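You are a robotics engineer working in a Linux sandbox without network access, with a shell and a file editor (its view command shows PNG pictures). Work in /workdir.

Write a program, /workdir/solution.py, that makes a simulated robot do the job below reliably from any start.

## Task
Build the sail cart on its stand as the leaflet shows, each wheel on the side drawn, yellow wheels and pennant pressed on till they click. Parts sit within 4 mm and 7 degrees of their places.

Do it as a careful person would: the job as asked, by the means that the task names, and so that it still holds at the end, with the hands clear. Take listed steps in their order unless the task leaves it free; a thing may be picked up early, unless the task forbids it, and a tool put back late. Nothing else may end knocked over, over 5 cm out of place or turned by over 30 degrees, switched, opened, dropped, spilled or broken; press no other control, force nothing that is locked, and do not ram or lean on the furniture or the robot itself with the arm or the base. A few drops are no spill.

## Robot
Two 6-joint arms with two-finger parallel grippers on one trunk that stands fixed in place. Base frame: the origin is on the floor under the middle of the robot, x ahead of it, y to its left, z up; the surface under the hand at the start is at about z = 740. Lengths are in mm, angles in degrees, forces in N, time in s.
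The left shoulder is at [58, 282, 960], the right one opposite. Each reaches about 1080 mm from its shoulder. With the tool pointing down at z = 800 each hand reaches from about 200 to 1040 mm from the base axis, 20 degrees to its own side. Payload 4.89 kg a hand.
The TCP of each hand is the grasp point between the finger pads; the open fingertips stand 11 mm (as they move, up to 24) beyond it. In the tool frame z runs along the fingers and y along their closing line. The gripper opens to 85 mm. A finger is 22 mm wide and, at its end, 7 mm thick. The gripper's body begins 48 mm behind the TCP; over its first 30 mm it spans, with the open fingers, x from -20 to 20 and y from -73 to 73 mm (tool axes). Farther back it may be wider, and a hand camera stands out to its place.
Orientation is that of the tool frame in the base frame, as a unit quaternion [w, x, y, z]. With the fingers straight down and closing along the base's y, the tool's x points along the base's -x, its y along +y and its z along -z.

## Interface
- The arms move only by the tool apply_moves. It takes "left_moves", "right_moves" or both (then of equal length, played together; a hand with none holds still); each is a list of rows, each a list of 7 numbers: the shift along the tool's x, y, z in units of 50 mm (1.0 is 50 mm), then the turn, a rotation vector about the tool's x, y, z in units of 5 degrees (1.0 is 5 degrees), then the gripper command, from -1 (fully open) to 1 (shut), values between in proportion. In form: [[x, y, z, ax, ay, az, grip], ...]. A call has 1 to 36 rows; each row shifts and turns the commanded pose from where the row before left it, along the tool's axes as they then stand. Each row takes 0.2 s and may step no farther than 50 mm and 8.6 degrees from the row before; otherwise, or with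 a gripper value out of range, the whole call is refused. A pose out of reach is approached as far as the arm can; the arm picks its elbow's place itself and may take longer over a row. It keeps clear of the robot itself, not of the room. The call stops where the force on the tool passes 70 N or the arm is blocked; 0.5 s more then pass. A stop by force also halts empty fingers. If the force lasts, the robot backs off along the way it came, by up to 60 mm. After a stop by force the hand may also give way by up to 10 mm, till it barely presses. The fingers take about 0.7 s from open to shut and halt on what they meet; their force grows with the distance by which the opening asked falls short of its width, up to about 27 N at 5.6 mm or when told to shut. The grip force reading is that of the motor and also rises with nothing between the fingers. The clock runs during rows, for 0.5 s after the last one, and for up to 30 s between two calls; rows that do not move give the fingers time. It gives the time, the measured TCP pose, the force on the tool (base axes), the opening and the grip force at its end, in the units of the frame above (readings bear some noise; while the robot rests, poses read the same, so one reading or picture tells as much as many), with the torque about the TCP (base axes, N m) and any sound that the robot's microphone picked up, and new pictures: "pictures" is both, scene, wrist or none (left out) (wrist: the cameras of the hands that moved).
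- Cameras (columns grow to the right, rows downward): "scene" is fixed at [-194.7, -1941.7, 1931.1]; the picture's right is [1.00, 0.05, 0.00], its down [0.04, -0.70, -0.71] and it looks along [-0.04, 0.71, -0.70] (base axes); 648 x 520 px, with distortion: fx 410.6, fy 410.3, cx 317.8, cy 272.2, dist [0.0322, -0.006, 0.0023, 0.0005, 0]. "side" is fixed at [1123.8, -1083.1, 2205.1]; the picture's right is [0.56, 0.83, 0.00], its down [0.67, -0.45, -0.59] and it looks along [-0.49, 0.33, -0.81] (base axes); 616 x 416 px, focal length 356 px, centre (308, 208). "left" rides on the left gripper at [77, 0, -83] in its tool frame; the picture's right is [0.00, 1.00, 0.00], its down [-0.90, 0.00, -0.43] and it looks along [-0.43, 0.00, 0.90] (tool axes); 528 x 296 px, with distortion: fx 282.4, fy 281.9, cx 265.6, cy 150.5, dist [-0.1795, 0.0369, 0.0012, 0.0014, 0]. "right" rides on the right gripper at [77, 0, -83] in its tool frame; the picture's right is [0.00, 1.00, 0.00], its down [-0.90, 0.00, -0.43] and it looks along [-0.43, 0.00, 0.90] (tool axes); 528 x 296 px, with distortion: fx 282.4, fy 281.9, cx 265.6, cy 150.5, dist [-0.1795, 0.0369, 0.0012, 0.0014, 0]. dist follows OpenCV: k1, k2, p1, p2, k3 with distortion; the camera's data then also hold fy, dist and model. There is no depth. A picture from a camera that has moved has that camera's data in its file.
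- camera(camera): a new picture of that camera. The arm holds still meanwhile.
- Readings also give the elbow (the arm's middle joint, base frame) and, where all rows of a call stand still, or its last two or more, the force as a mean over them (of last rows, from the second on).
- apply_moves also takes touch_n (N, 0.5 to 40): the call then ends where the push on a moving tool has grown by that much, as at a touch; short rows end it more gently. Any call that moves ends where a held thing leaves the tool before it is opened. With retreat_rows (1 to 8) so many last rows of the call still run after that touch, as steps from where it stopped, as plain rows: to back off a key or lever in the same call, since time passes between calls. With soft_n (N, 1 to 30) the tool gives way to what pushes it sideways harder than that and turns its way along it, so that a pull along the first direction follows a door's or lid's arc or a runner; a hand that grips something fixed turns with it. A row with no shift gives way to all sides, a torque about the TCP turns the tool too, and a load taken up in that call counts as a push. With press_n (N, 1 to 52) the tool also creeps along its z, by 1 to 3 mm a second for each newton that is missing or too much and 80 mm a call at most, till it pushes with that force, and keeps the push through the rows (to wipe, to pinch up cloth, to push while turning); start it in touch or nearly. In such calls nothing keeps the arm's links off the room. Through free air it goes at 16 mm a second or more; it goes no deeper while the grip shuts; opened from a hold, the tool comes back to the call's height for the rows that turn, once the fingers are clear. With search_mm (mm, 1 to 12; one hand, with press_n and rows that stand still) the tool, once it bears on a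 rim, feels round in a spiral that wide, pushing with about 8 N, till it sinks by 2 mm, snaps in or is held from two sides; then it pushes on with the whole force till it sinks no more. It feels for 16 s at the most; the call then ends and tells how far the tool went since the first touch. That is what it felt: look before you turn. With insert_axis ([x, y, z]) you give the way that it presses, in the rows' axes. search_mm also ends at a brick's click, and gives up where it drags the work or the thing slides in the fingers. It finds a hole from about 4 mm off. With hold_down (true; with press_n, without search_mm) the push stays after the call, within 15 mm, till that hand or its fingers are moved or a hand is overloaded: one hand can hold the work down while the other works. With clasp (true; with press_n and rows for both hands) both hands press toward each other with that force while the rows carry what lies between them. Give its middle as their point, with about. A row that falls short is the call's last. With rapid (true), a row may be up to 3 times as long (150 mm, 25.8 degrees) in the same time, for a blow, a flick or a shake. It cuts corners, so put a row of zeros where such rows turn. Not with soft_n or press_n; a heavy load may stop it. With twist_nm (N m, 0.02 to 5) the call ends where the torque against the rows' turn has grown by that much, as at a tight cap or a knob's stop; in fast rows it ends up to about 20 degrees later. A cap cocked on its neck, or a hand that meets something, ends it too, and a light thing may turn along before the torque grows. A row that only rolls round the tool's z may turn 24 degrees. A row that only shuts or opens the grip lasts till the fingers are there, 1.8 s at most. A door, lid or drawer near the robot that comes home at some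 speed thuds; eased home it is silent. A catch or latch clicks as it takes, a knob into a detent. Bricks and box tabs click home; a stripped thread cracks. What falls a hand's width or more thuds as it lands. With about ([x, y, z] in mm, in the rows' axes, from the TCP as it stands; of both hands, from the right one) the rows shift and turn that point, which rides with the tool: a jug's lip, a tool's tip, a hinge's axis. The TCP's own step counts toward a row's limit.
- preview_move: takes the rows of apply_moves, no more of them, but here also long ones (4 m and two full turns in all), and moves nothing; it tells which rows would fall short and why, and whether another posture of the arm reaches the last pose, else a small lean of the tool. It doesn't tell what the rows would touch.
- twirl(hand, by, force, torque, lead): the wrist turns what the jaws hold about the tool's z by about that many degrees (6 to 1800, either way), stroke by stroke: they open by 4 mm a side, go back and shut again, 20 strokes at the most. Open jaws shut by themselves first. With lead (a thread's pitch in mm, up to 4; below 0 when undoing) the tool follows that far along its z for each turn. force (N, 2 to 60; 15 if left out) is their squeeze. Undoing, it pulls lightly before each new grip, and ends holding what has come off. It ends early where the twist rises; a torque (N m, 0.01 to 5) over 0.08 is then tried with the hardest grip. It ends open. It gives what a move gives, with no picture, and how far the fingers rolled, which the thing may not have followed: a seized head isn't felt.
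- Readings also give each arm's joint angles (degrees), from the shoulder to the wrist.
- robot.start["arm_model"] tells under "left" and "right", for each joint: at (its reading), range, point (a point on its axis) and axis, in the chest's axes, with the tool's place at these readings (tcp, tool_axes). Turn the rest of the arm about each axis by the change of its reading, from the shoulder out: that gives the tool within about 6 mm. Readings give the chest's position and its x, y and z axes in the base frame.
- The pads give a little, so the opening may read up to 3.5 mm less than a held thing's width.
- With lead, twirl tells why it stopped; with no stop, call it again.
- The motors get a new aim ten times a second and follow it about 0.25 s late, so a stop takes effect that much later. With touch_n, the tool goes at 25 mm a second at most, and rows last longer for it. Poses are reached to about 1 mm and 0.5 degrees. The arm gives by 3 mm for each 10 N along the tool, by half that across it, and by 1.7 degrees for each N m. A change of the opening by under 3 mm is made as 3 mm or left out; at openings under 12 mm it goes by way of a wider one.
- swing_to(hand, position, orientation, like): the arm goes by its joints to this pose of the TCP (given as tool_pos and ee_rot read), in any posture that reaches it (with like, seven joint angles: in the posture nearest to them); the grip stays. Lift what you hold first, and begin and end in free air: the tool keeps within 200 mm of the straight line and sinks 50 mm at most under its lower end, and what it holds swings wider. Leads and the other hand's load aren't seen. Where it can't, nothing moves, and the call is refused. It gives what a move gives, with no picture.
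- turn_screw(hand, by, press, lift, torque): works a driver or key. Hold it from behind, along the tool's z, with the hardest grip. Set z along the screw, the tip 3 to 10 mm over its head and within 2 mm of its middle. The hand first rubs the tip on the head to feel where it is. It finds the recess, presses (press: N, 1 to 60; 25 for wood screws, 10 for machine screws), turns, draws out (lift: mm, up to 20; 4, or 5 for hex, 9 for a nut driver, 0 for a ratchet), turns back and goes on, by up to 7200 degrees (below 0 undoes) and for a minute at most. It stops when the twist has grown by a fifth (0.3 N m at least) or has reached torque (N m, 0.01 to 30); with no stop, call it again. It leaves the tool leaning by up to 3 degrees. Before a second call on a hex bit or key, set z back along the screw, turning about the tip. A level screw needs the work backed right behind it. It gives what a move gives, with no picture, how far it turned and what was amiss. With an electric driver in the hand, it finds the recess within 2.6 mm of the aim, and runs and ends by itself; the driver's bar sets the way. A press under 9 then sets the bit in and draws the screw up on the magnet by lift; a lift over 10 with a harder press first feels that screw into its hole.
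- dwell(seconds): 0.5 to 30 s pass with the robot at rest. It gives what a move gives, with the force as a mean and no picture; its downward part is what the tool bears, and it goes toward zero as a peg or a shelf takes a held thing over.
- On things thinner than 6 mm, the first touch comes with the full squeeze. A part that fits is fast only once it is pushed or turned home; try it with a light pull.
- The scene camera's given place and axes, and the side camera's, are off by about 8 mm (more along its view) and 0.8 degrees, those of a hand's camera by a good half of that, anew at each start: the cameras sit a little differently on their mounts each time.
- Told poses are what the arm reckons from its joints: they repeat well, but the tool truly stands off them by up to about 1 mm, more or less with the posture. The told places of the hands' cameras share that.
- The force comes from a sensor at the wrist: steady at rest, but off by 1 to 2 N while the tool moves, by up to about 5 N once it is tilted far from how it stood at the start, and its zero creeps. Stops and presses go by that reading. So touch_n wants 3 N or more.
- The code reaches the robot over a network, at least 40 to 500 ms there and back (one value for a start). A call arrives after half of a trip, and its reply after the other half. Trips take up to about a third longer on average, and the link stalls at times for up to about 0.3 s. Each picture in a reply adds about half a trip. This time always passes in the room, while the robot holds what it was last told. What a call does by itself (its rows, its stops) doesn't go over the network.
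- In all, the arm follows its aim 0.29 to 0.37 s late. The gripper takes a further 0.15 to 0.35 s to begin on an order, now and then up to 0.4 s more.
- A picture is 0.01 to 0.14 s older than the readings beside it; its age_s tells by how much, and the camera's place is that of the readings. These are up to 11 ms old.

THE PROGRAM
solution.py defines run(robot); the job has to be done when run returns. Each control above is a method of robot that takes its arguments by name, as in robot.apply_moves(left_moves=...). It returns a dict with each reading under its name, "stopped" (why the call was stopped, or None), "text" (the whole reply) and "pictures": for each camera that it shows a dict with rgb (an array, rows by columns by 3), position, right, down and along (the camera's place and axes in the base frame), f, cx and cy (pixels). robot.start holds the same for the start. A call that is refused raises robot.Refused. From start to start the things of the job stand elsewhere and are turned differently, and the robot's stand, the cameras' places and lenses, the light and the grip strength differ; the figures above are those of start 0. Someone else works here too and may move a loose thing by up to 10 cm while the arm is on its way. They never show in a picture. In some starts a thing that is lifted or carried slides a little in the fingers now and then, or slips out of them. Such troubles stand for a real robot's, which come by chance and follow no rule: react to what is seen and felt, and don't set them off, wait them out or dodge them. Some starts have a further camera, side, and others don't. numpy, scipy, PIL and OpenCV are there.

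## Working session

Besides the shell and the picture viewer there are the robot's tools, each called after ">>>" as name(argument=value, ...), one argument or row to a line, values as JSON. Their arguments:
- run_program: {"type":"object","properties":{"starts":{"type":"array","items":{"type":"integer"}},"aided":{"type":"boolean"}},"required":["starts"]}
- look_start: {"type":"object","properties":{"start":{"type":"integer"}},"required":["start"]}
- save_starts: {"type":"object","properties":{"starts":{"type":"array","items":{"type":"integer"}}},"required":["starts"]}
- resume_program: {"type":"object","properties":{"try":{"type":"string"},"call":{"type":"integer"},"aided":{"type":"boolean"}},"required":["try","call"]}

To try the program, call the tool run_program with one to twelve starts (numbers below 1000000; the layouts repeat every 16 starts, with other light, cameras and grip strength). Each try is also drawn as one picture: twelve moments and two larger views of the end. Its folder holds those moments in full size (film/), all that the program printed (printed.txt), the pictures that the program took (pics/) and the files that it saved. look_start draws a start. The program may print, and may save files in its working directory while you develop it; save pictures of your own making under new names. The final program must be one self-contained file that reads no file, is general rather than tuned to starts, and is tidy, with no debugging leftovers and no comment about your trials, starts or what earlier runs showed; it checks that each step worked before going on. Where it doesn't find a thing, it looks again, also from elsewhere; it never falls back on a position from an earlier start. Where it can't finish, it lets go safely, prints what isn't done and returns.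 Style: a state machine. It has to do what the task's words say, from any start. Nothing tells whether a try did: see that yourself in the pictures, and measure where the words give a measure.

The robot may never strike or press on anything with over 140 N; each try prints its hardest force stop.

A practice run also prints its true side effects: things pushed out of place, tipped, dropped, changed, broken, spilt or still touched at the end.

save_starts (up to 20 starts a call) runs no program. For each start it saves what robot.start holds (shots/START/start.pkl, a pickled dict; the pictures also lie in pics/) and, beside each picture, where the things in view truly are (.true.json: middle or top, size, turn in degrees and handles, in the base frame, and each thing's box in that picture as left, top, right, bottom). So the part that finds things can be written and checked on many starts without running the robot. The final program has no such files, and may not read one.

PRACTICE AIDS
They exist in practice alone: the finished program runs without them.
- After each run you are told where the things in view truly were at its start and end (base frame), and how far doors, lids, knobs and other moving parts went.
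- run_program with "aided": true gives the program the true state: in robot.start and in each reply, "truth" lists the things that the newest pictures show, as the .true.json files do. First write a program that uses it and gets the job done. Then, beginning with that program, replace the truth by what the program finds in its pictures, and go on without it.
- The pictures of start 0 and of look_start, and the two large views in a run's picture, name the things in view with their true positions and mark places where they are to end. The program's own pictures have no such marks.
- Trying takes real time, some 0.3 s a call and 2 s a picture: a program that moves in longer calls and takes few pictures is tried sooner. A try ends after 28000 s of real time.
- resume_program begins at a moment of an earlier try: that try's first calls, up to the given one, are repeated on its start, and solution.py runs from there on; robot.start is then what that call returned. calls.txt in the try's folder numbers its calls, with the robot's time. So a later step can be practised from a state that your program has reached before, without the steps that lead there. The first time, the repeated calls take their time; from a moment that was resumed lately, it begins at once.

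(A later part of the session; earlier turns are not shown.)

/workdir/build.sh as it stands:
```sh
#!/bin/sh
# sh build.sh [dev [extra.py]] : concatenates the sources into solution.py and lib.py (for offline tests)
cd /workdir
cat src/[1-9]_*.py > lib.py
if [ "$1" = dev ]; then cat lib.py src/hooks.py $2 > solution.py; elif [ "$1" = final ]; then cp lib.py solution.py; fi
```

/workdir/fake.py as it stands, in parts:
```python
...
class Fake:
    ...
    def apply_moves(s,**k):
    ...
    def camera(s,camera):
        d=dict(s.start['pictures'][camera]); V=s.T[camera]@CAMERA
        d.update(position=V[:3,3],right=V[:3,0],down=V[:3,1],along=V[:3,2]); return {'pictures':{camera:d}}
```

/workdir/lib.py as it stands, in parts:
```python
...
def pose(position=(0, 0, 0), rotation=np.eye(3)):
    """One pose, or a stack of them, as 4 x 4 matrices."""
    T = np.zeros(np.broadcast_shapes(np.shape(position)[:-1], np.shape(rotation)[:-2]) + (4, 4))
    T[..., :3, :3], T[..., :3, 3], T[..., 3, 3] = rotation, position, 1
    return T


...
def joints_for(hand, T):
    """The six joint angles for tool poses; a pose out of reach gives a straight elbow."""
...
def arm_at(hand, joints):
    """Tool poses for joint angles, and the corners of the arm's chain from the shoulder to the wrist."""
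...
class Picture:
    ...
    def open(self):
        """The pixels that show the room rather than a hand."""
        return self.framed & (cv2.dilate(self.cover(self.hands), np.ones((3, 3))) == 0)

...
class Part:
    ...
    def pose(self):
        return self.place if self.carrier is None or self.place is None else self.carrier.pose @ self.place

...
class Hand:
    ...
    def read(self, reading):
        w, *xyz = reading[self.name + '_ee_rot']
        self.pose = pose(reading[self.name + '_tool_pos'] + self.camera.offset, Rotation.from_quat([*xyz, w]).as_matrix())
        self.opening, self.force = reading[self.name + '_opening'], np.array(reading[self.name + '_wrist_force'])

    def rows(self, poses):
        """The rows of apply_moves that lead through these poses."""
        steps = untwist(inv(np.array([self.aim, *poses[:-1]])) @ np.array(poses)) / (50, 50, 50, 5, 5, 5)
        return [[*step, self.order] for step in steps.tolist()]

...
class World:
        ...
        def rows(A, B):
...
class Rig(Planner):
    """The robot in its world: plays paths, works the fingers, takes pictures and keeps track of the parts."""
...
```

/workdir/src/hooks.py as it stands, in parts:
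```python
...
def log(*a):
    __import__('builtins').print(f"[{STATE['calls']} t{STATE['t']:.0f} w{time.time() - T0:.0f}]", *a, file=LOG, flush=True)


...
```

```bash
cd /workdir; sed -n 80,212p src/hooks.py; cat x_prev.py | head -40; grep -n -B6 -A3 'leant' runs/019_start114/log.txt | cut -c1-200; grep -n -B3 -A1 'leant' runs/019_start116/log.txt | cut -c1-200
```

```text
def desc(c):
    if c is None:
        return None
    return f'{c.hand.name[0]} {c.grasp.family} w{c.grasp.width} z{c.grasp.tool[:3, 2].round(1)} c{c.cost:.1f}' + ('' if c.tool is None else f' lean{lean(c.tool):.0f}')


traced(Planner, 'plan_pick', desc)
traced(Planner, 'presses', lambda r: [desc(c) for c in r[:2]])
traced(Planner, 'plan_carry', lambda r: r and (desc(r[0]), r[1] and desc(r[1].taker)))
_sight = Rig.sight


def sight(self, part, pictures):
    before = part.pose
    r = _sight(self, part, pictures)
    frame = part.carrier.pose if part.carrier in self.hands else np.eye(4)
    log('   moved', frame[:3, :3].T @ (apply(part.pose, part.kind.centre) - apply(before, part.kind.centre)), frame[:3, :3].T @ rotvec(part.pose[:3, :3] @ before[:3, :3].T),
        [p.n for p in pictures])
    return r


Rig.sight = sight
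_can = Rig.can_follow


def can_follow(self, hand, path):
    r = _can(self, hand, path)
    STATE['calls'] += bool(path) * PREVIEW_COUNTS
    if not r:
        log('  REFUSED', hand.name, joints_for(hand.name, path[-1]))
    return r


Rig.can_follow = can_follow
PREVIEW_COUNTS = 1
RESUME = None
STATES = list(vars(Job))[list(vars(Job)).index('survey'):]
STATES = [n for n in STATES if callable(getattr(Job, n))]
_measure = Rig.measure


def measure(self, pictures, part):
    r = _measure(self, pictures, part)
    t = self.target(part)
    log('measure', r, untwist(inv(t) @ alike(part.kind, part.pose, t)), 'cart', untwist(inv(self.cart.stand) @ self.cart.pose),
        *(['base', untwist(inv(self.cart.pose @ part.base.goal) @ alike(part.base.kind, part.base.pose, self.cart.pose @ part.base.goal))] if part.base else []))
    return r


Rig.measure = measure
_shortfall = Job.shortfall


def shortfall(self):
    r = _shortfall(self)
    if STATE.get('short') != round(r, 1):
        log('  short', round(r, 1))
    STATE['short'] = round(r, 1)
    return r


Job.shortfall = shortfall
traced(Rig, 'still_there', lambda r: r)
_mc = Rig.measure_cart
Rig.measure_cart = lambda self, p: (_mc(self, p), log('  creep', round(self.cart.creep, 1)))
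traced(Planner, 'parking', show)
traced(World, 'route', lambda r: None if r is None else len(r))


def staged(name):
    f = getattr(Job, name)

    def g(self):
        log('STATE', name, self.part and f'{self.part.kind.name}#{self.parts.index(self.part)}')
        robot, self.robot = self.robot, None
        keep = {}
        for k, v in vars(self).items():
            keep[k] = v
        import io
        buf = io.BytesIO()
        P = pickle.Pickler(buf)
        P.persistent_id = lambda o: ('kind', o.name) if isinstance(o, Kind) else ('shape', next((w for w in range(86) if gripper(w) is o), 0)) if isinstance(o, Shape) else \
            ('cls', o.__name__) if isinstance(o, type) and globals().get(o.__name__) is o and o.__module__ == Job.__module__ else None
        pics = keep.get('pictures')
        keep['pictures'] = []
        P.dump((name, keep))
        self.robot = robot
        open(f's{STATE["calls"]:04d}_{name}.pkl', 'wb').write(buf.getvalue())
        try:
            return f(self)
        except Trouble as t:
            log('TROUBLE', t)
            STATE['troubles'] = STATE.get('troubles', 0) + 1
            if self.setbacks >= globals().get('MAX_SETBACKS', 5):
                raise SystemExit
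            raise
        except Exception:
            log('BUG', traceback.format_exc())
            raise SystemExit
    g.__name__ = name
    setattr(Job, name, g)


for _n in STATES:
    staged(_n)


def unpack(blob):
    import io
    U = pickle.Unpickler(io.BytesIO(blob))
    kinds = {k.name: k for k in globals().values() if isinstance(k, Kind)}
    U.persistent_load = lambda i: kinds[i[1]] if i[0] == 'kind' else gripper(i[1]) if i[0] == 'shape' else globals()[i[1]]
    return U.load()


def run(robot):
    try:
        if RESUME:
            job = Job.__new__(Job)
            name, keep = unpack(RESUME[1])
            vars(job).update(keep)
            job.robot = robot
            STATE['calls'] = RESUME[0]
            job.survey = getattr(job, name)
            if 'experiment' in globals():
                return experiment(job)
        else:
            job = Job(robot)
        job.run()
    except (Exception, SystemExit):
        log(traceback.format_exc())
def run(robot):
    import re
    rig = Rig(robot)
    def quat(T):
        q = Rotation.from_matrix(T[:3, :3]).as_quat(); return [q[3], *q[:3]]
    def go(hand, J):
        A = joints_for(hand.name, hand.aim); n = int(np.abs(J - A).max() / 4) + 1
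        rig.play(hand, arm_at(hand.name, np.linspace(A, J, n * 2 + 1)[1:])[0])
    def preview(hand, poses):
        steps = untwist(inv(np.array([hand.aim, *poses[:-1]])) @ np.array(poses)) / (50, 50, 50, 5, 5, 5)
        r = robot.preview_move(**{hand.name + '_moves': [[*s, -1] for s in steps.tolist()]})
        m = re.search(r'row (\d+): the arm ([a-z \']*)', r['text'])
        return (int(m[1]) - 1, m[2], r['text']) if m else (None, '', r['text'])
    try:
        L, R = rig.hands
        go(R, np.array([-35, -27, 120, 93, 90, -35.]))
        first = True
        for pitch in (90, 60, 30, 0, 60, 120, 150, 180, 210, 240):
            line_ = []
            go(L, np.array([0, 0, 75, pitch, 90, 0.]))
            for roll in range(-160, 161, 40):
                for sign in (1, -1):
                    J = np.array([[0, 0, 75, pitch, 90, roll * k / 8] for k in range(1, 9)] + [[0, 0, 75, pitch, 90 + sign * s, roll] for s in [10, 20, 30, *range(35, 80, 3)]], float)
                    i, why, text = preview(L, arm_at('left', J)[0])
                    if first: log(text); first = False
                    line_.append(f'{roll}:{"-" if i is None else int(J[i, 4])}{"" if "body" in why or not why else why[:9]}')
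            log('pitch', pitch, *line_[::2], '|', *[s.split(':')[1] for s in line_[1::2]])
        rng = np.random.default_rng(0)
        for JL in ([-35, -27, 120, 93, 90, -35.], [20, 45, 60, 100, 100, 0]):
            go(L, np.array([0, 0, 75, 90, 90, 0.])); go(L, np.array(JL, float))
            go(R, np.array([0, -10, 110, 100, 90, 0.]))
            for k in range(40):
                JR = rng.uniform([35, 10, 50, 60, 60, -100], [75, 55, 110, 190, 135, 100])
                J = np.linspace([0, -10, 110, 100, 90, 0.], JR, 36)[1:]
                P = arm_at('right', J)[0]
                i, why, text = preview(R, P)
                pickle.dump((JL, J, i, why), open(f'e{JL[0]}_{k}.pkl', 'wb'))
            go(R, np.array([-35, -27, 120, 93, 90, -35.]))
    except Exception:
        log(traceback.format_exc())
149-[96 t202 w214]    moved [0. 0. 0.] [0. 0. 0.] [28, 29]
150-[96 t202 w214] recognise bead 0.15 [ 760.3 -596.6  752. ] z[-0.85  0.53 -0.  ] x[-0.  0.  1.] (0.2s)
151-[96 t202 w214] recognise bead 0.39 [1024.9   35.6  771.9] z[ 0.03 -0.2   0.98] x[0.   0.98 0.2 ] (0.4s)
152-[97 t202 w216] route left 10 (1.1s)
153-[97 t202 w216] way_to_view left 10 (1.1s)
154-[98 t208 w218]   mv l 11  [955.5   62.31 851.17] err [-0.21  0.12  2.43] 0.3 F [ 1.4  0.6 -1.2] op 85.2
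155:[98 t208 w218]   TEXT the left forearm leant on something, up to 8 N
156-[99 t208 w219] pic 30 left
157-[100 t208 w220] route left 27 (0.9s)
158-[100 t208 w220] way_to_view left 27 (1.0s)
159-[101 t215 w225]   mv l 28  [963.    48.71 806.77] err [-0.   -0.12 -0.82] 0.4 F [ 1.5  0.4 -0.9] op 85.2
160:[101 t215 w225]   TEXT the left forearm leant on something, up to 10 N
161-[102 t215 w226] pic 31 left
162-[102 t215 w226] relocate bead 0.41 [1024.5   34.1  771.6] z[-0.01 -0.09  1.  ] x[0.02 1.   0.09] (0.2s)
163-[102 t215 w226] recognise bead 0.22 [1013.5   50.7  751.2] z[-0.44 -0.9   0.  ] x[-0.  0.  1.] (0.2s)
318-[192 t367 w392]    moved [ 0.1  -0.11 -0.54] [-0.06  0.15 -0.02] [47, 48, 46]
319-[193 t369 w393]   mv r 3  [602.84 282.41 807.6 ] err [-0.55 -0.02  0.25] 0.2 F [-2.2 -1.2 -1.4] op 62.5
320-[194 t371 w395]   mv r 6 {'touch_n': 5} [609.34 293.11 801.3 ] err [0.16 0.23 1.23] 0.2 F [-2.3 -1.9 -1. ] op 62.5
321:[194 t371 w395]   TEXT the right forearm leant on something, up to 9 N
322-[195 t373 w398]   mv r 1  [609.54 293.11 801.9 ] err [0.36 0.23 1.83] 0.1 F [-3.2 -2.2 -0.7] op 51.7
323:[195 t373 w398]   TEXT the right forearm leant on something, up to 14 N
324-[196 t375 w401]   mv l 1  [649.06 353.29 832.42] err [-0.34 -0.4   0.04] 0.2 F [-0.6  2.4  1.9] op 16.0
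325:[196 t375 w401]   TEXT the right forearm leant on something, up to 17 N
326-[197 t377 w404]   mv l 6  [665.26 376.09 858.12] err [-0.45 -0.08 -0.19] 0.2 F [-1.4  1.8  1.1] op 16.0
327:[197 t377 w404]   TEXT the right forearm leant on something, up to 17 N
328-[197 t377 w404] STATE carry axle#1
329-[198 t377 w405] route left 21 (0.5s)
330-[199 t382 w414]   mv l 22  [ 340.46  400.79 1200.52] err [0.46 0.79 0.52] 0.3 F [-0.2  0.  -0.5] op 16.0
331:[199 t382 w414]   TEXT the right forearm leant on something, up to 21 N
332-[199 t382 w414] plan_carry axle ('r (0, 9, 0) w52 z[-0.7 -0.4  0.5] c0.4 lean33', None) (0.0s)
333-[200 t382 w415] route right 14 (0.9s)
334-[201 t386 w419]   mv r 15  [484.24 150.71 791.9 ] err [-0.25  0.26 -0.07] 0.2 F [-0.2 -1.7  0.1] op 51.7
335:[201 t386 w419]   TEXT the right forearm leant on something, up to 15 N
336-[201 t386 w419] STATE align axle#1
```

```bash
cd /workdir; cat > x_lean.py <<'E'
def run(robot):
    import re
    rig = Rig(robot)
    def go(hand, J, step=4):
        A = joints_for(hand.name, hand.aim); n = int(np.abs(J - A).max() / step) + 1
        P = list(arm_at(hand.name, np.linspace(A, J, n * 2 + 1)[1:])[0]); P.append(P[-1]); out = ''
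        for i in range(0, len(P), 36):
            r = robot.apply_moves(**{hand.name + '_moves': hand.rows(P[i:i + 36])})
            hand.read(r); hand.aim = P[i:i + 36][-1]
            out += ' '.join(l for l in r['text'].split('\n') if 'leant' in l or 'stopped' in l)
        j = np.delete(r[hand.name + '_joint angles'], 2)
        log(hand.name, J, 'dj', j - J, 'err', (hand.pose - hand.aim)[:3, 3], 'elbow', r[hand.name + '_elbow'], out)
        return out
    def shots(tag):
        for c in ('scene', 'side'):
            try: cv2.imwrite(f'{tag}_{c}.png', robot.camera(camera=c)['pictures'][c]['rgb'][..., ::-1])
            except Exception as e: log(e)
    try:
        L, R = rig.hands
        home = np.array([-35, -27, 120, 93, 90, -35.])
        go(L, home); go(R, home)
        for k, (hand, J) in enumerate([(R, [33, 73, 52, 183, 71, 152]), (R, [44, 66, 70, 200, 90, 26]), (L, [10, 64, 63, 181, 77, -37])]):
            J = np.array(J, float)
            go(hand, J - (0, 30, 0, 0, 0, 0))
            for d in (-15, -10, -7, -5, -4, -3, -2, -1, 0):
                if go(hand, J + (0, d, 0, 0, 0, 0)):
                    shots(f'k{k}')
                    break
            go(hand, J - (0, 30, 0, 0, 0, 0)); go(hand, home)
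    except Exception:
        log(traceback.format_exc())
E
sh build.sh dev x_lean.py
```

```text
(no output)
```

>>> run_program(
  starts=[106],
)

```text
start 106: the program ran to its end; ended at 155 s after 48 calls; force stops 0; side effects: none; picture: runs/020_start106/film.png
truly, at the start (base frame, mm): wheel axle middle [764.0, 517.0, 803.0], turned 76.0 degrees; axle bead middle [766.0, 399.0, 757.0], turned -59.0 degrees; wheel axle middle [879.0, 477.0, 803.0], turned 70.0 degrees; axle bead middle [839.0, 383.0, 757.0], turned -168.0 degrees; cart mast middle [875.0, -45.0, 840.0], turned -90.0 degrees; striped sail middle [846.0, -165.0, 811.0], turned 180.0 degrees; cart seat middle [655.0, -19.0, 774.0], turned -100.0 degrees; cart nose middle [650.0, -157.0, 764.0], turned -99.0 degrees; cart wheel middle [822.0, 312.0, 757.0], turned 157.0 degrees; cart wheel middle [845.0, 170.0, 757.0], turned -109.0 degrees; mast pennant middle [660.0, -211.0, 756.0], turned 18.0 degrees; cart chassis middle [775.0, 145.0, 793.0], turned -90.0 degrees; sail cart board middle [775.0, 145.0, 766.0], turned -90.0 degrees
truly, at the end (base frame, mm): wheel axle middle [764.0, 517.0, 803.0], turned 76.0 degrees; axle bead middle [766.0, 399.0, 757.0], turned -59.0 degrees; wheel axle middle [879.0, 477.0, 803.0], turned 70.0 degrees; axle bead middle [839.0, 383.0, 757.0], turned -168.0 degrees; cart mast middle [875.0, -45.0, 840.0], turned -90.0 degrees; striped sail middle [846.0, -165.0, 811.0], turned 180.0 degrees; cart seat middle [655.0, -19.0, 774.0], turned -100.0 degrees; cart nose middle [650.0, -157.0, 764.0], turned -99.0 degrees; cart wheel middle [822.0, 312.0, 757.0], turned 157.0 degrees; cart wheel middle [845.0, 170.0,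 757.0], turned -109.0 degrees; mast pennant middle [660.0, -211.0, 756.0], turned 18.0 degrees
```

```bash
cd /workdir; cat runs/020_start106/log.txt | cut -c1-230; ls runs/020_start106
```

```text
[0 t0 w2] left [-35. -27. 120.  93.  90. -35.] dj [0. 0. 0. 0. 0. 0.] err [-0.09  0.14  0.14] elbow [-94.0, 303.2, 1338.9] 
[0 t0 w4] right [-35. -27. 120.  93.  90. -35.] dj [-0.1 -0.2  0.3  0.2  0.   0. ] err [-0.79  0.06 -1.26] elbow [-95.0, -303.1, 1338.0] 
[0 t0 w13] right [ 33.  43.  52. 183.  71. 152.] dj [-0.1  0.1 -0.1  0.1 -0.1  0. ] err [ 0.59 -0.35 -0.31] elbow [300.0, -255.9, 1270.0] 
[0 t0 w14] right [ 33.  58.  52. 183.  71. 152.] dj [-0.1  0.  -0.1 -0.1 -0.3  0. ] err [ 0.65 -0.48  0.42] elbow [359.0, -217.8, 1185.1] 
[0 t0 w14] right [ 33.  63.  52. 183.  71. 152.] dj [-0.1  0.2 -0.1  0.3 -0.1 -0.1] err [ 0.61 -0.35 -0.28] elbow [374.0, -208.2, 1152.2] 
[0 t0 w15] right [ 33.  66.  52. 183.  71. 152.] dj [-0.1  0.1 -0.1 -0.1 -0.3  0.1] err [ 0.63 -0.39 -0.26] elbow [381.9, -203.0, 1132.0] 
[0 t0 w16] right [ 33.  68.  52. 183.  71. 152.] dj [-0.1  0.2 -0.2  0.2 -0.2 -0.1] err [ 1.04 -0.44 -0.73] elbow [387.1, -200.0, 1118.0] 
[0 t0 w16] right [ 33.  69.  52. 183.  71. 152.] dj [-0.1  0.3 -0.3  0.3 -0.2  0. ] err [ 0.92 -0.16 -0.68] elbow [390.2, -198.1, 1110.0] 
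[0 t0 w17] right [ 33.  70.  52. 183.  71. 152.] dj [-0.1  0.2 -0.3  0.  -0.3  0. ] err [ 1.25 -0.13 -0.26] elbow [392.0, -196.9, 1104.0] 
[0 t0 w17] right [ 33.  71.  52. 183.  71. 152.] dj [ 0.   0.2 -0.2  0.2  0.  -0.2] err [ 0.53  0.07 -0.46] elbow [393.7, -195.0, 1097.1] 
[0 t0 w18] right [ 33.  72.  52. 183.  71. 152.] dj [-0.1  0.2 -0.3 -0.2 -0.1 -0.2] err [ 1.36 -0.17 -0.8 ] elbow [396.0, -194.1, 1090.2] 
[0 t0 w19] right [ 33.  73.  52. 183.  71. 152.] dj [-0.1  0.  -0.6  0.2 -0.3  0. ] err [2.44 0.85 6.43] elbow [396.9, -193.0, 1084.1] the right forearm leant on something, up to 24 N
[0 t0 w23] right [ 33.  43.  52. 183.  71. 152.] dj [ 0.   0.2 -0.2  0.2 -0.1  0.1] err [ 0.69  0.35 -0.11] elbow [299.9, -256.0, 1269.9] the right forearm leant on something, up to 24 N
[0 t0 w31] right [-35. -27. 120.  93.  90. -35.] dj [ 0.2  0.1  0.2  0.2 -0.2  0.4] err [ 0.81  1.36 -1.86] elbow [-94.0, -303.9, 1339.0] 
[0 t0 w37] right [ 44.  36.  70. 200.  90.  26.] dj [ 0.   0.3 -0.4  0.   0.   0. ] err [ 1.09  1.17 -0.22] elbow [235.9, -240.1, 1302.9] 
[0 t0 w38] right [ 44.  51.  70. 200.  90.  26.] dj [ 0.   0.4 -0.7  0.1  0.  -0.1] err [1.48 1.99 0.25] elbow [294.0, -184.0, 1225.1] 
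[0 t0 w38] right [ 44.  56.  70. 200.  90.  26.] dj [ 0.   0.3 -0.6 -0.1  0.  -0.3] err [1.34 1.61 0.13] elbow [308.9, -169.0, 1196.0] 
[0 t0 w39] right [ 44.  59.  70. 200.  90.  26.] dj [ 0.   0.3 -0.5  0.  -0.1  0. ] err [ 1.28  1.26 -0.06] elbow [318.0, -161.0, 1177.1] 
[0 t0 w40] right [ 44.  61.  70. 200.  90.  26.] dj [ 0.   0.2 -0.5 -0.2 -0.2  0.1] err [1.59 1.35 0.1 ] elbow [323.0, -156.0, 1165.0] 
[0 t0 w40] right [ 44.  62.  70. 200.  90.  26.] dj [ 0.   0.2 -0.5 -0.3 -0.1 -0.1] err [1.65 1.48 0.41] elbow [326.0, -153.8, 1158.0] 
[0 t0 w41] right [ 44.  63.  70. 200.  90.  26.] dj [ 0.   0.3 -0.6 -0.2  0.  -0.2] err [1.71 1.52 0.  ] elbow [327.9, -151.0, 1151.0] 
[0 t0 w42] right [ 44.  64.  70. 200.  90.  26.] dj [-0.1  0.1 -0.5 -0.5 -0.2  0.1] err [2.18 1.35 0.57] elbow [331.1, -150.0, 1145.0] 
[0 t0 w42] right [ 44.  65.  70. 200.  90.  26.] dj [ 0.   0.3 -0.5  0.  -0.1  0. ] err [1.95 1.38 0.72] elbow [333.1, -147.0, 1138.0] 
[0 t0 w43] right [ 44.  66.  70. 200.  90.  26.] dj [-0.1  0.2 -0.5 -0.1  0.  -0.2] err [2.12 1.   0.72] elbow [335.0, -144.9, 1130.9] 
[0 t0 w45] right [ 44.  36.  70. 200.  90.  26.] dj [ 0.2  0.3 -0.4  0.   0.5  0. ] err [ 0.99  1.37 -0.22] elbow [236.0, -240.1, 1303.0] 
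[0 t0 w50] right [-35. -27. 120.  93.  90. -35.] dj [ 0.1 -0.4  0.5  0.4 -0.3  0. ] err [-0.49  2.06 -1.86] elbow [-95.9, -302.0, 1336.8] 
[0 t0 w54] left [ 10.  34.  63. 181.  77. -37.] dj [ 0.  -0.1  0.1 -0.3  0.1  0.1] err [-0.03  0.34 -0.97] elbow [291.9, 372.0, 1312.8] 
[0 t0 w55] left [ 10.  49.  63. 181.  77. -37.] dj [ 0.   0.   0.  -0.2  0.1  0.1] err [-0.38 -0.46 -1.14] elbow [375.0, 356.8, 1239.0] 
[0 t0 w55] left [ 10.  54.  63. 181.  77. -37.] dj [0.  0.  0.2 0.2 0.1 0. ] err [-0.64  0.15 -1.46] elbow [397.1, 353.0, 1210.0] 
[0 t0 w56] left [ 10.  57.  63. 181.  77. -37.] dj [0.  0.  0.1 0.  0.1 0.1] err [-0.57 -0.45 -1.42] elbow [410.0, 350.8, 1192.1] 
[0 t0 w57] left [ 10.  59.  63. 181.  77. -37.] dj [ 0.1  0.   0.2  0.3  0.2 -0.1] err [-0.99 -0.2  -1.23] elbow [418.0, 349.2, 1179.0] 
[0 t0 w57] left [ 10.  60.  63. 181.  77. -37.] dj [ 0.1  0.   0.  -0.2  0.2  0. ] err [-0.13 -0.2  -0.75] elbow [421.1, 349.0, 1172.8] 
[0 t0 w58] left [ 10.  61.  63. 181.  77. -37.] dj [0.1 0.  0.  0.  0.2 0. ] err [-0.38 -0.65 -1.18] elbow [424.9, 347.9, 1166.0] 
[0 t0 w58] left [ 10.  62.  63. 181.  77. -37.] dj [ 0.   0.   0.2  0.1  0.2 -0.1] err [-0.54  0.25 -0.83] elbow [428.0, 347.8, 1160.0] 
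[0 t0 w59] left [ 10.  63.  63. 181.  77. -37.] dj [0.  0.  0.1 0.  0.  0.2] err [-0.53 -0.2  -1.2 ] elbow [432.2, 347.0, 1153.0] 
[0 t0 w59] left [ 10.  64.  63. 181.  77. -37.] dj [ 0.1  0.   0.1 -0.1  0.3 -0.1] err [-0.42 -0.3  -0.8 ] elbow [435.1, 345.8, 1147.1] 
[0 t0 w61] left [ 10.  34.  63. 181.  77. -37.] dj [ 0.2  0.  -0.2 -0.5  0.3  0. ] err [ 0.07 -1.16 -0.07] elbow [292.9, 371.0, 1312.0] 
[0 t0 w65] left [-35. -27. 120.  93.  90. -35.] dj [ 0.2 -0.1  0.   0.   0.2  0.4] err [-0.49 -0.76  0.54] elbow [-95.0, 304.0, 1338.1] 
calls.txt
film
film.png
k0_scene.png
k0_side.png
log.txt
pics
printed.txt
solution.py
```

```bash
cd /workdir; cat > t34.py <<'E'
from dv import *
import json
run='runs/020_start106'
out=[]
for c in ('scene','side'):
    im=cv2.imread(f'{run}/k0_{c}.png'); d=json.load(open(f'{run}/pics/000_{c}.json'))
    P=np.array([650,0,830.])-d['position']; u=d['cx']+d['f']*(P@d['right'])/(P@d['along']); v=d['cy']+d['f']*(P@d['down'])/(P@d['along'])
    u,v=int(u),int(v); out.append(cv2.resize(im[max(v-60,0):v+60,u-70:u+70],(700,600),interpolation=cv2.INTER_CUBIC))
cv2.imwrite('v/a.png',np.hstack(out))
E
python3 t34.py
```

```text
(no output)
```

View /workdir/v/a.png

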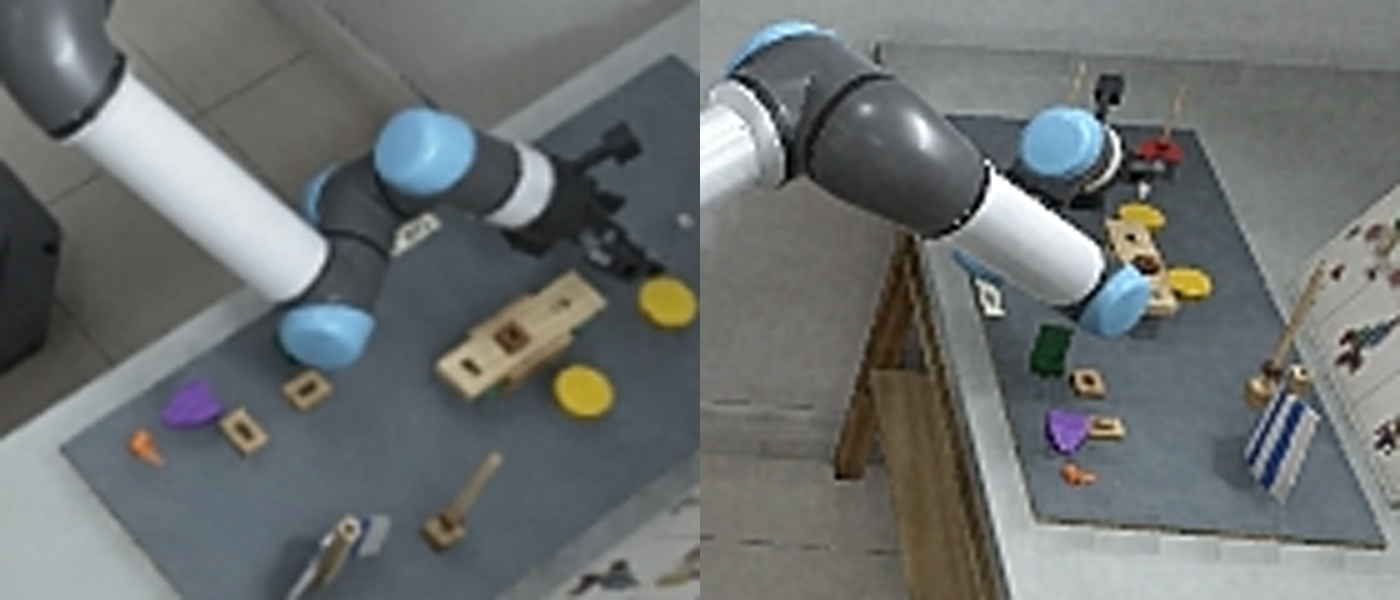

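```bash
cd /workdir; python3 - <<'E'
import json,glob
for s in range(16):
    f=glob.glob(f'shots/{s}/**/*scene.true.json',recursive=True)[0]
    t=json.load(open(f))
    t=t if isinstance(t,list) else t.get('things',t)
    print(s,[(x.get('name'),x.get('middle')) for x in t if x.get('name') in('cart chassis','cart seat','cart nose')])
E
```

```text
0 [('cart seat', None), ('cart nose', None), ('cart chassis', None)]
1 [('cart seat', None), ('cart nose', None), ('cart chassis', None)]
2 [('cart seat', None), ('cart nose', None), ('cart chassis', None)]
3 [('cart seat', None), ('cart nose', None), ('cart chassis', None)]
4 [('cart seat', None), ('cart nose', None), ('cart chassis', None)]
5 [('cart seat', None), ('cart nose', None), ('cart chassis', None)]
6 [('cart seat', None), ('cart nose', None), ('cart chassis', None)]
7 [('cart seat', None), ('cart nose', None), ('cart chassis', None)]
8 [('cart seat', None), ('cart nose', None), ('cart chassis', None)]
9 [('cart seat', None), ('cart nose', None), ('cart chassis', None)]
10 [('cart seat', None), ('cart nose', None), ('cart chassis', None)]
11 [('cart seat', None), ('cart nose', None), ('cart chassis', None)]
12 [('cart seat', None), ('cart nose', None), ('cart chassis', None)]
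13 [('cart seat', None), ('cart nose', None), ('cart chassis', None)]
14 [('cart seat', None), ('cart nose', None), ('cart chassis', None)]
15 [('cart seat', None), ('cart nose', None), ('cart chassis', None)]
```

```bash
cd /workdir; cat tr.py; python3 tr.py | grep -i -E 'chassis|^[0-9]|start' | head -40 | cut -c1-200
```

```text
import json,glob,sys
for s in range(16):
    th={}
    for f in glob.glob(f'shots/{s}/pics/*.true.json'):
        for t in json.load(open(f))['things']:
            th[(t['name'],tuple(t['centre']))]=t
    print('START',s)
    for k in sorted(th):
        t=th[k]
        print('   ',t['name'],t['centre'],t['size'],t['yaw'],t['tilt'],t['foot_top_z'],{a:b for a,b in t.items() if a not in('name','centre','size','yaw','tilt','foot_top_z','box')})
START 0
    cart chassis [725.0, 45.0, 793.0] [180.0, 56.0, 37.0] -90.0 0 [774.0, 811.0] {}
START 1
    cart chassis [625.0, 95.0, 793.0] [180.0, 56.0, 37.0] -90.0 0 [774.0, 811.0] {}
START 2
    cart chassis [775.0, 45.0, 793.0] [180.0, 56.0, 37.0] -90.0 0 [774.0, 811.0] {}
START 3
    cart chassis [675.0, 95.0, 793.0] [180.0, 56.0, 37.0] -90.0 0 [774.0, 811.0] {}
START 4
    cart chassis [625.0, 95.0, 793.0] [180.0, 56.0, 37.0] -90.0 0 [774.0, 811.0] {}
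START 5
    cart chassis [725.0, 45.0, 793.0] [180.0, 56.0, 37.0] -90.0 0 [774.0, 811.0] {}
START 6
    cart chassis [725.0, 95.0, 793.0] [180.0, 56.0, 37.0] -90.0 0 [774.0, 811.0] {}
START 7
    cart chassis [675.0, -5.0, 793.0] [180.0, 56.0, 37.0] -90.0 0 [774.0, 811.0] {}
START 8
    cart chassis [675.0, -5.0, 793.0] [180.0, 56.0, 37.0] -90.0 0 [774.0, 811.0] {}
START 9
    cart chassis [725.0, 95.0, 793.0] [180.0, 56.0, 37.0] -90.0 0 [774.0, 811.0] {}
START 10
    cart chassis [775.0, 145.0, 793.0] [180.0, 56.0, 37.0] -90.0 0 [774.0, 811.0] {}
START 11
    cart chassis [725.0, -5.0, 793.0] [180.0, 56.0, 37.0] -90.0 0 [774.0, 811.0] {}
START 12
    cart chassis [675.0, 45.0, 793.0] [180.0, 56.0, 37.0] -90.0 0 [774.0, 811.0] {}
START 13
    cart chassis [725.0, 45.0, 793.0] [180.0, 56.0, 37.0] -90.0 0 [774.0, 811.0] {}
START 14
    cart chassis [725.0, 95.0, 793.0] [180.0, 56.0, 37.0] -90.0 0 [774.0, 811.0] {}
START 15
    cart chassis [575.0, 45.0, 793.0] [180.0, 56.0, 37.0] -90.0 0 [774.0, 811.0] {}
```

```bash
cd /workdir; python3 - <<'E'
s=open('x_lean.py').read()
a=s.index('        for k, (hand, J)')
b=s.index('    except Exception:\n        log(traceback')
s=s[:a]+'''        hand = R
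        def J_at(z, slope, a, roll=0):
            le = 90 + slope
            lift = np.degrees(np.arccos((z - 960 - 392 * np.cos(np.radians(le))) / 425))
            return np.array([-12, lift, le - lift, le - a, 90, roll])
        for k, (slope, a) in enumerate([(35, -58), (35, -90), (35, -120), (35, -143), (50, -90), (50, -128), (22, -60), (22, -155)]):
            go(hand, J_at(930, slope, a))
            for z in range(880, 770, -4):
                if go(hand, J_at(z, slope, a)):
                    log('CONTACT', slope, a, z, arm_at('right', J_at(z, slope, a))[1][3:].round())
                    if k < 2: shots(f'k{k}')
                    break
            go(hand, J_at(930, slope, a))
'''+s[b:]
open('x_lean2.py','w').write(s)
E
sh build.sh dev x_lean2.py
```

```text
(no output)
```

>>> run_program(
  starts=[15],
)

```text
start 15: the program ran to its end; ended at 385 s after 203 calls; force stops 0; side effects: none; picture: runs/021_start15/film.png
truly, at the start (base frame, mm): wheel axle middle [707.0, 152.0, 803.0], turned 110.0 degrees; axle bead middle [422.0, 379.0, 757.0], turned -30.0 degrees; wheel axle middle [652.0, -26.0, 803.0], turned -22.0 degrees; axle bead middle [560.0, 200.0, 757.0], turned 150.0 degrees; cart mast middle [675.0, -145.0, 840.0], turned -90.0 degrees; striped sail middle [646.0, -265.0, 811.0], turned 180.0 degrees; cart seat middle [379.0, -301.0, 765.0], turned 152.0 degrees; cart nose middle [585.0, -297.0, 764.0], turned -70.0 degrees; cart wheel middle [512.0, 435.0, 757.0], turned -39.0 degrees; cart wheel middle [646.0, 420.0, 757.0], turned 151.0 degrees; mast pennant middle [735.0, -198.0, 755.0], turned -11.0 degrees; cart chassis middle [575.0, 45.0, 793.0], turned -90.0 degrees; sail cart board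 middle [575.0, 45.0, 766.0], turned -90.0 degrees; sail cart leaflet middle [886.0, 76.0, 873.0], turned -93.0 degrees
truly, at the end (base frame, mm): wheel axle middle [707.0, 152.0, 803.0], turned 110.0 degrees; axle bead middle [422.0, 379.0, 757.0], turned -30.0 degrees; wheel axle middle [652.0, -26.0, 803.0], turned -22.0 degrees; axle bead middle [560.0, 200.0, 757.0], turned 150.0 degrees; cart mast middle [675.0, -145.0, 840.0], turned -90.0 degrees; striped sail middle [646.0, -265.0, 811.0], turned 180.0 degrees; cart seat middle [379.0, -301.0, 765.0], turned 152.0 degrees; cart nose middle [585.0, -297.0, 764.0], turned -70.0 degrees; cart wheel middle [512.0, 435.0, 757.0], turned -39.0 degrees; cart wheel middle [646.0, 420.0, 757.0], turned 151.0 degrees; mast pennant middle [735.0, -198.0, 755.0], turned -11.0 degrees
```

```bash
cd /workdir; grep -B2 -A2 CONTACT runs/021_start15/log.txt | cut -c1-230; tail -3 runs/021_start15/log.txt
```

```text
[0 t0 w47] right [-12.    80.68  44.32 215.    90.     0.  ] dj [ 0.    0.02 -0.12  0.    0.    0.2 ] err [ 0.31 -0.7   1.  ] elbow [472.1, -501.0, 1029.2] 
[0 t0 w48] right [-12.    81.22  43.78 215.    90.     0.  ] dj [-0.1  -0.12 -0.28  0.    0.    0.2 ] err [ 0.19 -0.97  6.4 ] elbow [471.9, -501.2, 1026.0] the right forearm leant on something, up to 22 N
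[0 t0 w48] CONTACT 35 -90 800 [[ 785. -574.  800.]
 [ 813. -443.  800.]
 [ 813. -443.  900.]]
--
[0 t0 w67] right [-12.    80.68  44.32 245.    90.     0.  ] dj [ 0.    0.02 -0.12 -0.1   0.1   0.1 ] err [ 0.34 -0.44  1.  ] elbow [472.0, -500.1, 1029.1] 
[0 t0 w67] right [-12.    81.22  43.78 245.    90.     0.  ] dj [ 0.   -0.12 -0.38 -0.2   0.    0.2 ] err [ 0.01 -0.4   5.2 ] elbow [472.0, -501.1, 1026.1] the right forearm leant on something, up to 21 N
[0 t0 w67] CONTACT 35 -120 800 [[ 785. -574.  800.]
 [ 813. -443.  800.]
 [ 764. -433.  887.]]
--
[0 t0 w83] right [-12.    80.68  44.32 268.    90.     0.  ] dj [ 0.   -0.08  0.18  0.    0.2   0.2 ] err [-0.21 -0.94  0.35] elbow [471.9, -500.0, 1030.1] 
[0 t0 w84] right [-12.    81.22  43.78 268.    90.     0.  ] dj [ 0.   -0.22 -0.18 -0.2   0.1   0.3 ] err [-0.64 -0.41  4.65] elbow [472.0, -500.0, 1026.0] the right forearm leant on something, up to 22 N
[0 t0 w84] CONTACT 35 -143 800 [[ 785. -574.  800.]
 [ 813. -443.  800.]
 [ 735. -426.  860.]]
--
[0 t0 w102] right [-12.    69.58  70.42 230.    90.     0.  ] dj [ 0.    0.12 -0.22  0.    0.   -0.1 ] err [ 0.87 -0.26  0.3 ] elbow [451.0, -495.9, 1107.9] 
[0 t0 w103] right [-12.    70.15  69.85 230.    90.     0.  ] dj [ 0.   -0.15 -0.05  0.    0.   -0.1 ] err [-0.26 -0.35  3.3 ] elbow [451.9, -497.1, 1104.9] the right forearm leant on something, up to 17 N
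[0 t0 w103] CONTACT 50 -90 804 [[ 697. -556.  804.]
 [ 725. -424.  804.]
 [ 725. -424.  904.]]
--
[0 t0 w120] right [-12.    69.58  70.42 268.    90.     0.  ] dj [ 0.   -0.08 -0.22 -0.3   0.1   0.2 ] err [ 0.98 -0.53  1.51] elbow [451.0, -496.0, 1108.9] 
[0 t0 w120] right [-12.    70.15  69.85 268.    90.     0.  ] dj [ 0.   -0.15 -0.15 -0.2   0.1   0.3 ] err [ 0.74 -0.52  2.51] elbow [452.0, -496.1, 1105.0] the right forearm leant on something, up to 8 N
[0 t0 w120] CONTACT 50 -128 804 [[ 697. -556.  804.]
 [ 725. -424.  804.]
 [ 665. -412.  883.]]
--
[0 t0 w168] right [-12.    91.23  20.77 267.    90.     0.  ] dj [ 0.   -0.03 -0.27 -0.3   0.2   0.1 ] err [ 0.42 -1.04  1.61] elbow [477.1, -501.1, 951.1] 
[0 t0 w168] right [-12.    91.77  20.23 267.    90.     0.  ] dj [ 0.    0.03 -0.33 -0.3   0.2   0.1 ] err [ 0.22 -0.86  2.41] elbow [477.1, -501.0, 946.9] the right forearm leant on something, up to 6 N
[0 t0 w168] CONTACT 22 -155 800 [[ 831. -584.  800.]
 [ 859. -453.  800.]
 [ 770. -434.  842.]]
 [ 859. -453.  800.]
 [ 770. -434.  842.]]
[0 t0 w170] right [-12.    74.04  37.96 267.    90.     0.  ] dj [ 0.   -0.04 -0.26 -0.2   0.2   0.1 ] err [ 0.64 -1.13  1.41] elbow [461.0, -498.1, 1076.9] the right forearm leant on something, up to 7 N
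```

```bash
cd /workdir; grep -B2 CONTACT runs/021_start15/log.txt | cut -c1-230 | head -4;  grep CONTACT runs/021_start15/log.txt;  grep -B3 'CONTACT 22 -60' runs/021_start15/log.txt | cut -c1-230
```

```text
[0 t0 w47] right [-12.    80.68  44.32 215.    90.     0.  ] dj [ 0.    0.02 -0.12  0.    0.    0.2 ] err [ 0.31 -0.7   1.  ] elbow [472.1, -501.0, 1029.2] 
[0 t0 w48] right [-12.    81.22  43.78 215.    90.     0.  ] dj [-0.1  -0.12 -0.28  0.    0.    0.2 ] err [ 0.19 -0.97  6.4 ] elbow [471.9, -501.2, 1026.0] the right forearm leant on something, up to 22 N
[0 t0 w48] CONTACT 35 -90 800 [[ 785. -574.  800.]
--
[0 t0 w48] CONTACT 35 -90 800 [[ 785. -574.  800.]
[0 t0 w67] CONTACT 35 -120 800 [[ 785. -574.  800.]
[0 t0 w84] CONTACT 35 -143 800 [[ 785. -574.  800.]
[0 t0 w103] CONTACT 50 -90 804 [[ 697. -556.  804.]
[0 t0 w120] CONTACT 50 -128 804 [[ 697. -556.  804.]
[0 t0 w168] CONTACT 22 -155 800 [[ 831. -584.  800.]
```

```bash
cd /workdir; sed -n 18,34p runs/021_start15/log.txt | cut -c1-200; grep -n ' 172\. ' runs/021_start15/log.txt | tail -12 | cut -c1-200
```

```text
[0 t0 w21] right [-12.    77.93  47.07 183.    90.     0.  ] dj [-0.1  -0.03  0.03  0.2   0.    0.1 ] err [-0.06 -0.81  0.04] elbow [468.1, -500.0, 1048.9] 
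[0 t0 w22] right [-12.    78.48  46.52 183.    90.     0.  ] dj [-0.1   0.02  0.08  0.2   0.    0.1 ] err [-0.37 -1.14 -0.06] elbow [468.9, -499.9, 1045.0] 
[0 t0 w22] right [-12.    79.03  45.97 183.    90.     0.  ] dj [ 0.   -0.03  0.23  0.2   0.    0.1 ] err [-0.65 -0.37  0.04] elbow [468.9, -500.0, 1040.9] 
[0 t0 w23] right [-12.    79.58  45.42 183.    90.     0.  ] dj [-0.1  -0.08  0.18  0.1   0.    0.1 ] err [-0.59 -0.92  0.04] elbow [469.9, -500.0, 1036.9] 
[0 t0 w24] right [-12.    80.13  44.87 183.    90.     0.  ] dj [ 0.   -0.53  0.23 -1.2   0.    0.  ] err [-0.29 -0.67  2.34] elbow [469.9, -500.0, 1036.9] 
[0 t0 w24] right [-12.    80.68  44.32 183.    90.     0.  ] dj [ 0.   -1.08  0.48 -2.    0.1   0.  ] err [-0.55 -0.63  4.84] elbow [469.9, -500.0, 1036.9] 
[0 t0 w25] right [-12.    81.22  43.78 183.    90.     0.  ] dj [ 0.   -1.62  0.72 -3.3   0.1   0.  ] err [-0.67 -0.59  7.44] elbow [469.9, -500.0, 1036.9] 
[0 t0 w26] right [-12.    81.77  43.23 183.    90.     0.  ] dj [ 0.   -2.17  0.97 -4.2   0.1   0.  ] err [-1.16 -0.57  9.94] elbow [469.9, -500.0, 1036.9] 
[0 t0 w27] right [-12.    82.31  42.69 183.    90.     0.  ] dj [ 0.   -2.71  1.21 -5.1   0.1   0.  ] err [-1.41 -0.55 12.44] elbow [469.9, -500.0, 1036.9] 
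[0 t0 w27] right [-12.    82.86  42.14 183.    90.     0.  ] dj [ 0.   -3.26  1.46 -6.1   0.1   0.  ] err [-1.61 -0.55 15.24] elbow [469.9, -500.0, 1036.9] 
[0 t0 w28] right [-12.   83.4  41.6 183.   90.    0. ] dj [ 0.  -3.8  1.8 -7.   0.1  0. ] err [-1.99 -0.35 17.94] elbow [469.9, -500.0, 1036.9] 
[0 t0 w29] right [-12.    83.94  41.06 183.    90.     0.  ] dj [ 0.   -4.24  1.94 -8.1   0.1   0.  ] err [-2.32 -0.35 20.14] elbow [470.1, -500.0, 1035.9] 
[0 t0 w29] right [-12.    84.49  40.51 183.    90.     0.  ] dj [ 0.   -4.79  2.49 -8.1   0.1   0.  ] err [-2.72 -0.27 24.24] elbow [470.1, -500.0, 1035.9] 
[0 t0 w30] right [-12.    85.03  39.97 183.    90.     0.  ] dj [ 0.   -5.33  3.03 -8.    0.1   0.  ] err [-3.08 -0.19 28.44] elbow [470.1, -500.0, 1035.9] 
[0 t0 w31] right [-12.    62.71  62.29 183.    90.     0.  ] dj [-0.1  -0.01  0.01  0.2   0.    0.1 ] err [-0.28 -1.29 -0.26] elbow [430.9, -492.0, 1155.0] 
[0 t0 w33] right [-12.    62.71  62.29 215.    90.     0.  ] dj [-0.1  -0.01 -0.09  0.    0.    0.2 ] err [ 0.29 -0.97  0.7 ] elbow [430.9, -492.0, 1155.0] 
[0 t0 w34] right [-12.    70.07  54.93 215.    90.     0.  ] dj [ 0.    0.13 -0.23  0.    0.    0.2 ] err [ 0.61 -0.82  0.6 ] elbow [452.9, -496.0, 1103.9] 
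179:[0 t0 w140] right [-12.    90.16  21.84 172.    90.     0.  ] dj [-0.1  -0.06 -0.14 -0.2  -0.2   0.  ] err [ 0.51 -0.87  1.6 ] elbow [477.0, -502.0, 959.0] 
180:[0 t0 w140] right [-12.    90.69  21.31 172.    90.     0.  ] dj [-0.1   0.01 -0.21 -0.2  -0.2   0.  ] err [ 0.44 -1.08  0.9 ] elbow [477.1, -501.9, 955.0] 
181:[0 t0 w141] right [-12.    91.23  20.77 172.    90.     0.  ] dj [-0.1  -0.13 -0.17 -0.8  -0.1  -0.1 ] err [ 0.9  -1.09  2.1 ] elbow [476.9, -502.0, 951.9] 
182:[0 t0 w142] right [-12.    91.77  20.23 172.    90.     0.  ] dj [-0.1  -0.57 -0.13 -1.8  -0.1  -0.1 ] err [ 1.21 -1.22  5.1 ] elbow [477.0, -502.0, 951.1] 
183:[0 t0 w143] right [-12.    92.31  19.69 172.    90.     0.  ] dj [-0.1  -1.11  0.01 -2.6  -0.1  -0.2 ] err [ 1.75 -0.95  7.7 ] elbow [477.0, -502.0, 951.1] 
184:[0 t0 w143] right [-12.    92.85  19.15 172.    90.     0.  ] dj [-0.1  -1.55  0.25 -3.4   0.   -0.1 ] err [ 1.92 -1.38 10.9 ] elbow [476.9, -501.7, 950.1] 
185:[0 t0 w144] right [-12.    93.39  18.61 172.    90.     0.  ] dj [-0.1  -2.09  0.59 -4.2  -0.1  -0.1 ] err [ 2.14 -1.13 13.5 ] elbow [476.9, -501.7, 950.1] 
186:[0 t0 w145] right [-12.    93.93  18.07 172.    90.     0.  ] dj [-0.1  -2.63  0.93 -5.    0.   -0.1 ] err [ 2.09 -1.38 16.4 ] elbow [476.9, -501.7, 950.1] 
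187:[0 t0 w145] right [-12.    94.47  17.53 172.    90.     0.  ] dj [-0.1  -3.07  0.97 -6.1   0.   -0.1 ] err [ 2.57 -1.64 18.8 ] elbow [476.9, -501.8, 948.9] 
188:[0 t0 w146] right [-12.    95.02  16.98 172.    90.     0.  ] dj [-0.1  -3.42  0.92 -7.1   0.1   0.  ] err [ 3.3  -1.81 21.6 ] elbow [476.9, -501.9, 947.9] 
189:[0 t0 w147] right [-12.    95.56  16.44 172.    90.     0.  ] dj [-0.1  -4.06  1.46 -7.8   0.1   0.  ] err [ 3.06 -2.09 24.4 ] elbow [477.1, -502.0, 949.2] 
190:[0 t0 w149] right [-12.    74.04  37.96 172.    90.     0.  ] dj [ 0.    0.06 -0.36 -0.3  -0.1   0.1 ] err [ 0.83 -0.78  0.9 ] elbow [461.1, -497.8, 1076.0] 
```

```bash
cd /workdir; cat runs/0*/log.txt | grep -o 'the [a-z]* [a-z ]* leant' | sort | uniq -c; python3 - <<'E'
s=open('x_lean2.py').read()
a=s.index('        for k, (slope, a)')
b=s.index('    except Exception:\n        log(traceback')
s=s[:a]+'''        for k, (slope, a, swing) in enumerate([(35, 110, 90), (35, 140, 90), (35, 165, 90), (35, 120, 140)]):
            drop = 100 * np.sin(np.radians(a)); S = np.array([0, 0, 0, 0, swing - 90, 0])
            go(hand, J_at(980, slope, a) + S)
            for z in range(820, 770, -3):
                if go(hand, J_at(z + drop, slope, a) + S) or hand.pose[2, 3] - hand.aim[2, 3] > 4:
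                    log('CONTACT', slope, a, swing, z, arm_at('right', J_at(z + drop, slope, a))[1][3:].round(), hand.force)
                    break
            go(hand, J_at(980, slope, a) + S)
'''+s[b:]
open('x_lean3.py','w').write(s)
E
sh build.sh dev x_lean3.py
```

```text
     11 the left forearm leant
     41 the right forearm leant
```

>>> run_program(
  starts=[15],
)

```text
start 15: the program ran to its end; ended at 95 s after 41 calls; force stops 0; side effects: none; picture: runs/022_start15/film.png
truly, at the start (base frame, mm): wheel axle middle [707.0, 152.0, 803.0], turned 110.0 degrees; axle bead middle [422.0, 379.0, 757.0], turned -30.0 degrees; wheel axle middle [652.0, -26.0, 803.0], turned -22.0 degrees; axle bead middle [560.0, 200.0, 757.0], turned 150.0 degrees; cart mast middle [675.0, -145.0, 840.0], turned -90.0 degrees; striped sail middle [646.0, -265.0, 811.0], turned 180.0 degrees; cart seat middle [379.0, -301.0, 765.0], turned 152.0 degrees; cart nose middle [585.0, -297.0, 764.0], turned -70.0 degrees; cart wheel middle [512.0, 435.0, 757.0], turned -39.0 degrees; cart wheel middle [646.0, 420.0, 757.0], turned 151.0 degrees; mast pennant middle [735.0, -198.0, 755.0], turned -11.0 degrees; cart chassis middle [575.0, 45.0, 793.0], turned -90.0 degrees; sail cart board middle [575.0, 45.0, 766.0], turned -90.0 degrees; sail cart leaflet middle [886.0, 76.0, 873.0], turned -93.0 degrees
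truly, at the end (base frame, mm): wheel axle middle [707.0, 152.0, 803.0], turned 110.0 degrees; axle bead middle [422.0, 379.0, 757.0], turned -30.0 degrees; wheel axle middle [652.0, -26.0, 803.0], turned -22.0 degrees; axle bead middle [560.0, 200.0, 757.0], turned 150.0 degrees; cart mast middle [675.0, -145.0, 840.0], turned -90.0 degrees; striped sail middle [646.0, -265.0, 811.0], turned 180.0 degrees; cart seat middle [379.0, -301.0, 765.0], turned 152.0 degrees; cart nose middle [585.0, -297.0, 764.0], turned -70.0 degrees; cart wheel middle [512.0, 435.0, 757.0], turned -39.0 degrees; cart wheel middle [646.0, 420.0, 757.0], turned 151.0 degrees; mast pennant middle [735.0, -198.0, 755.0], turned -11.0 degrees
```

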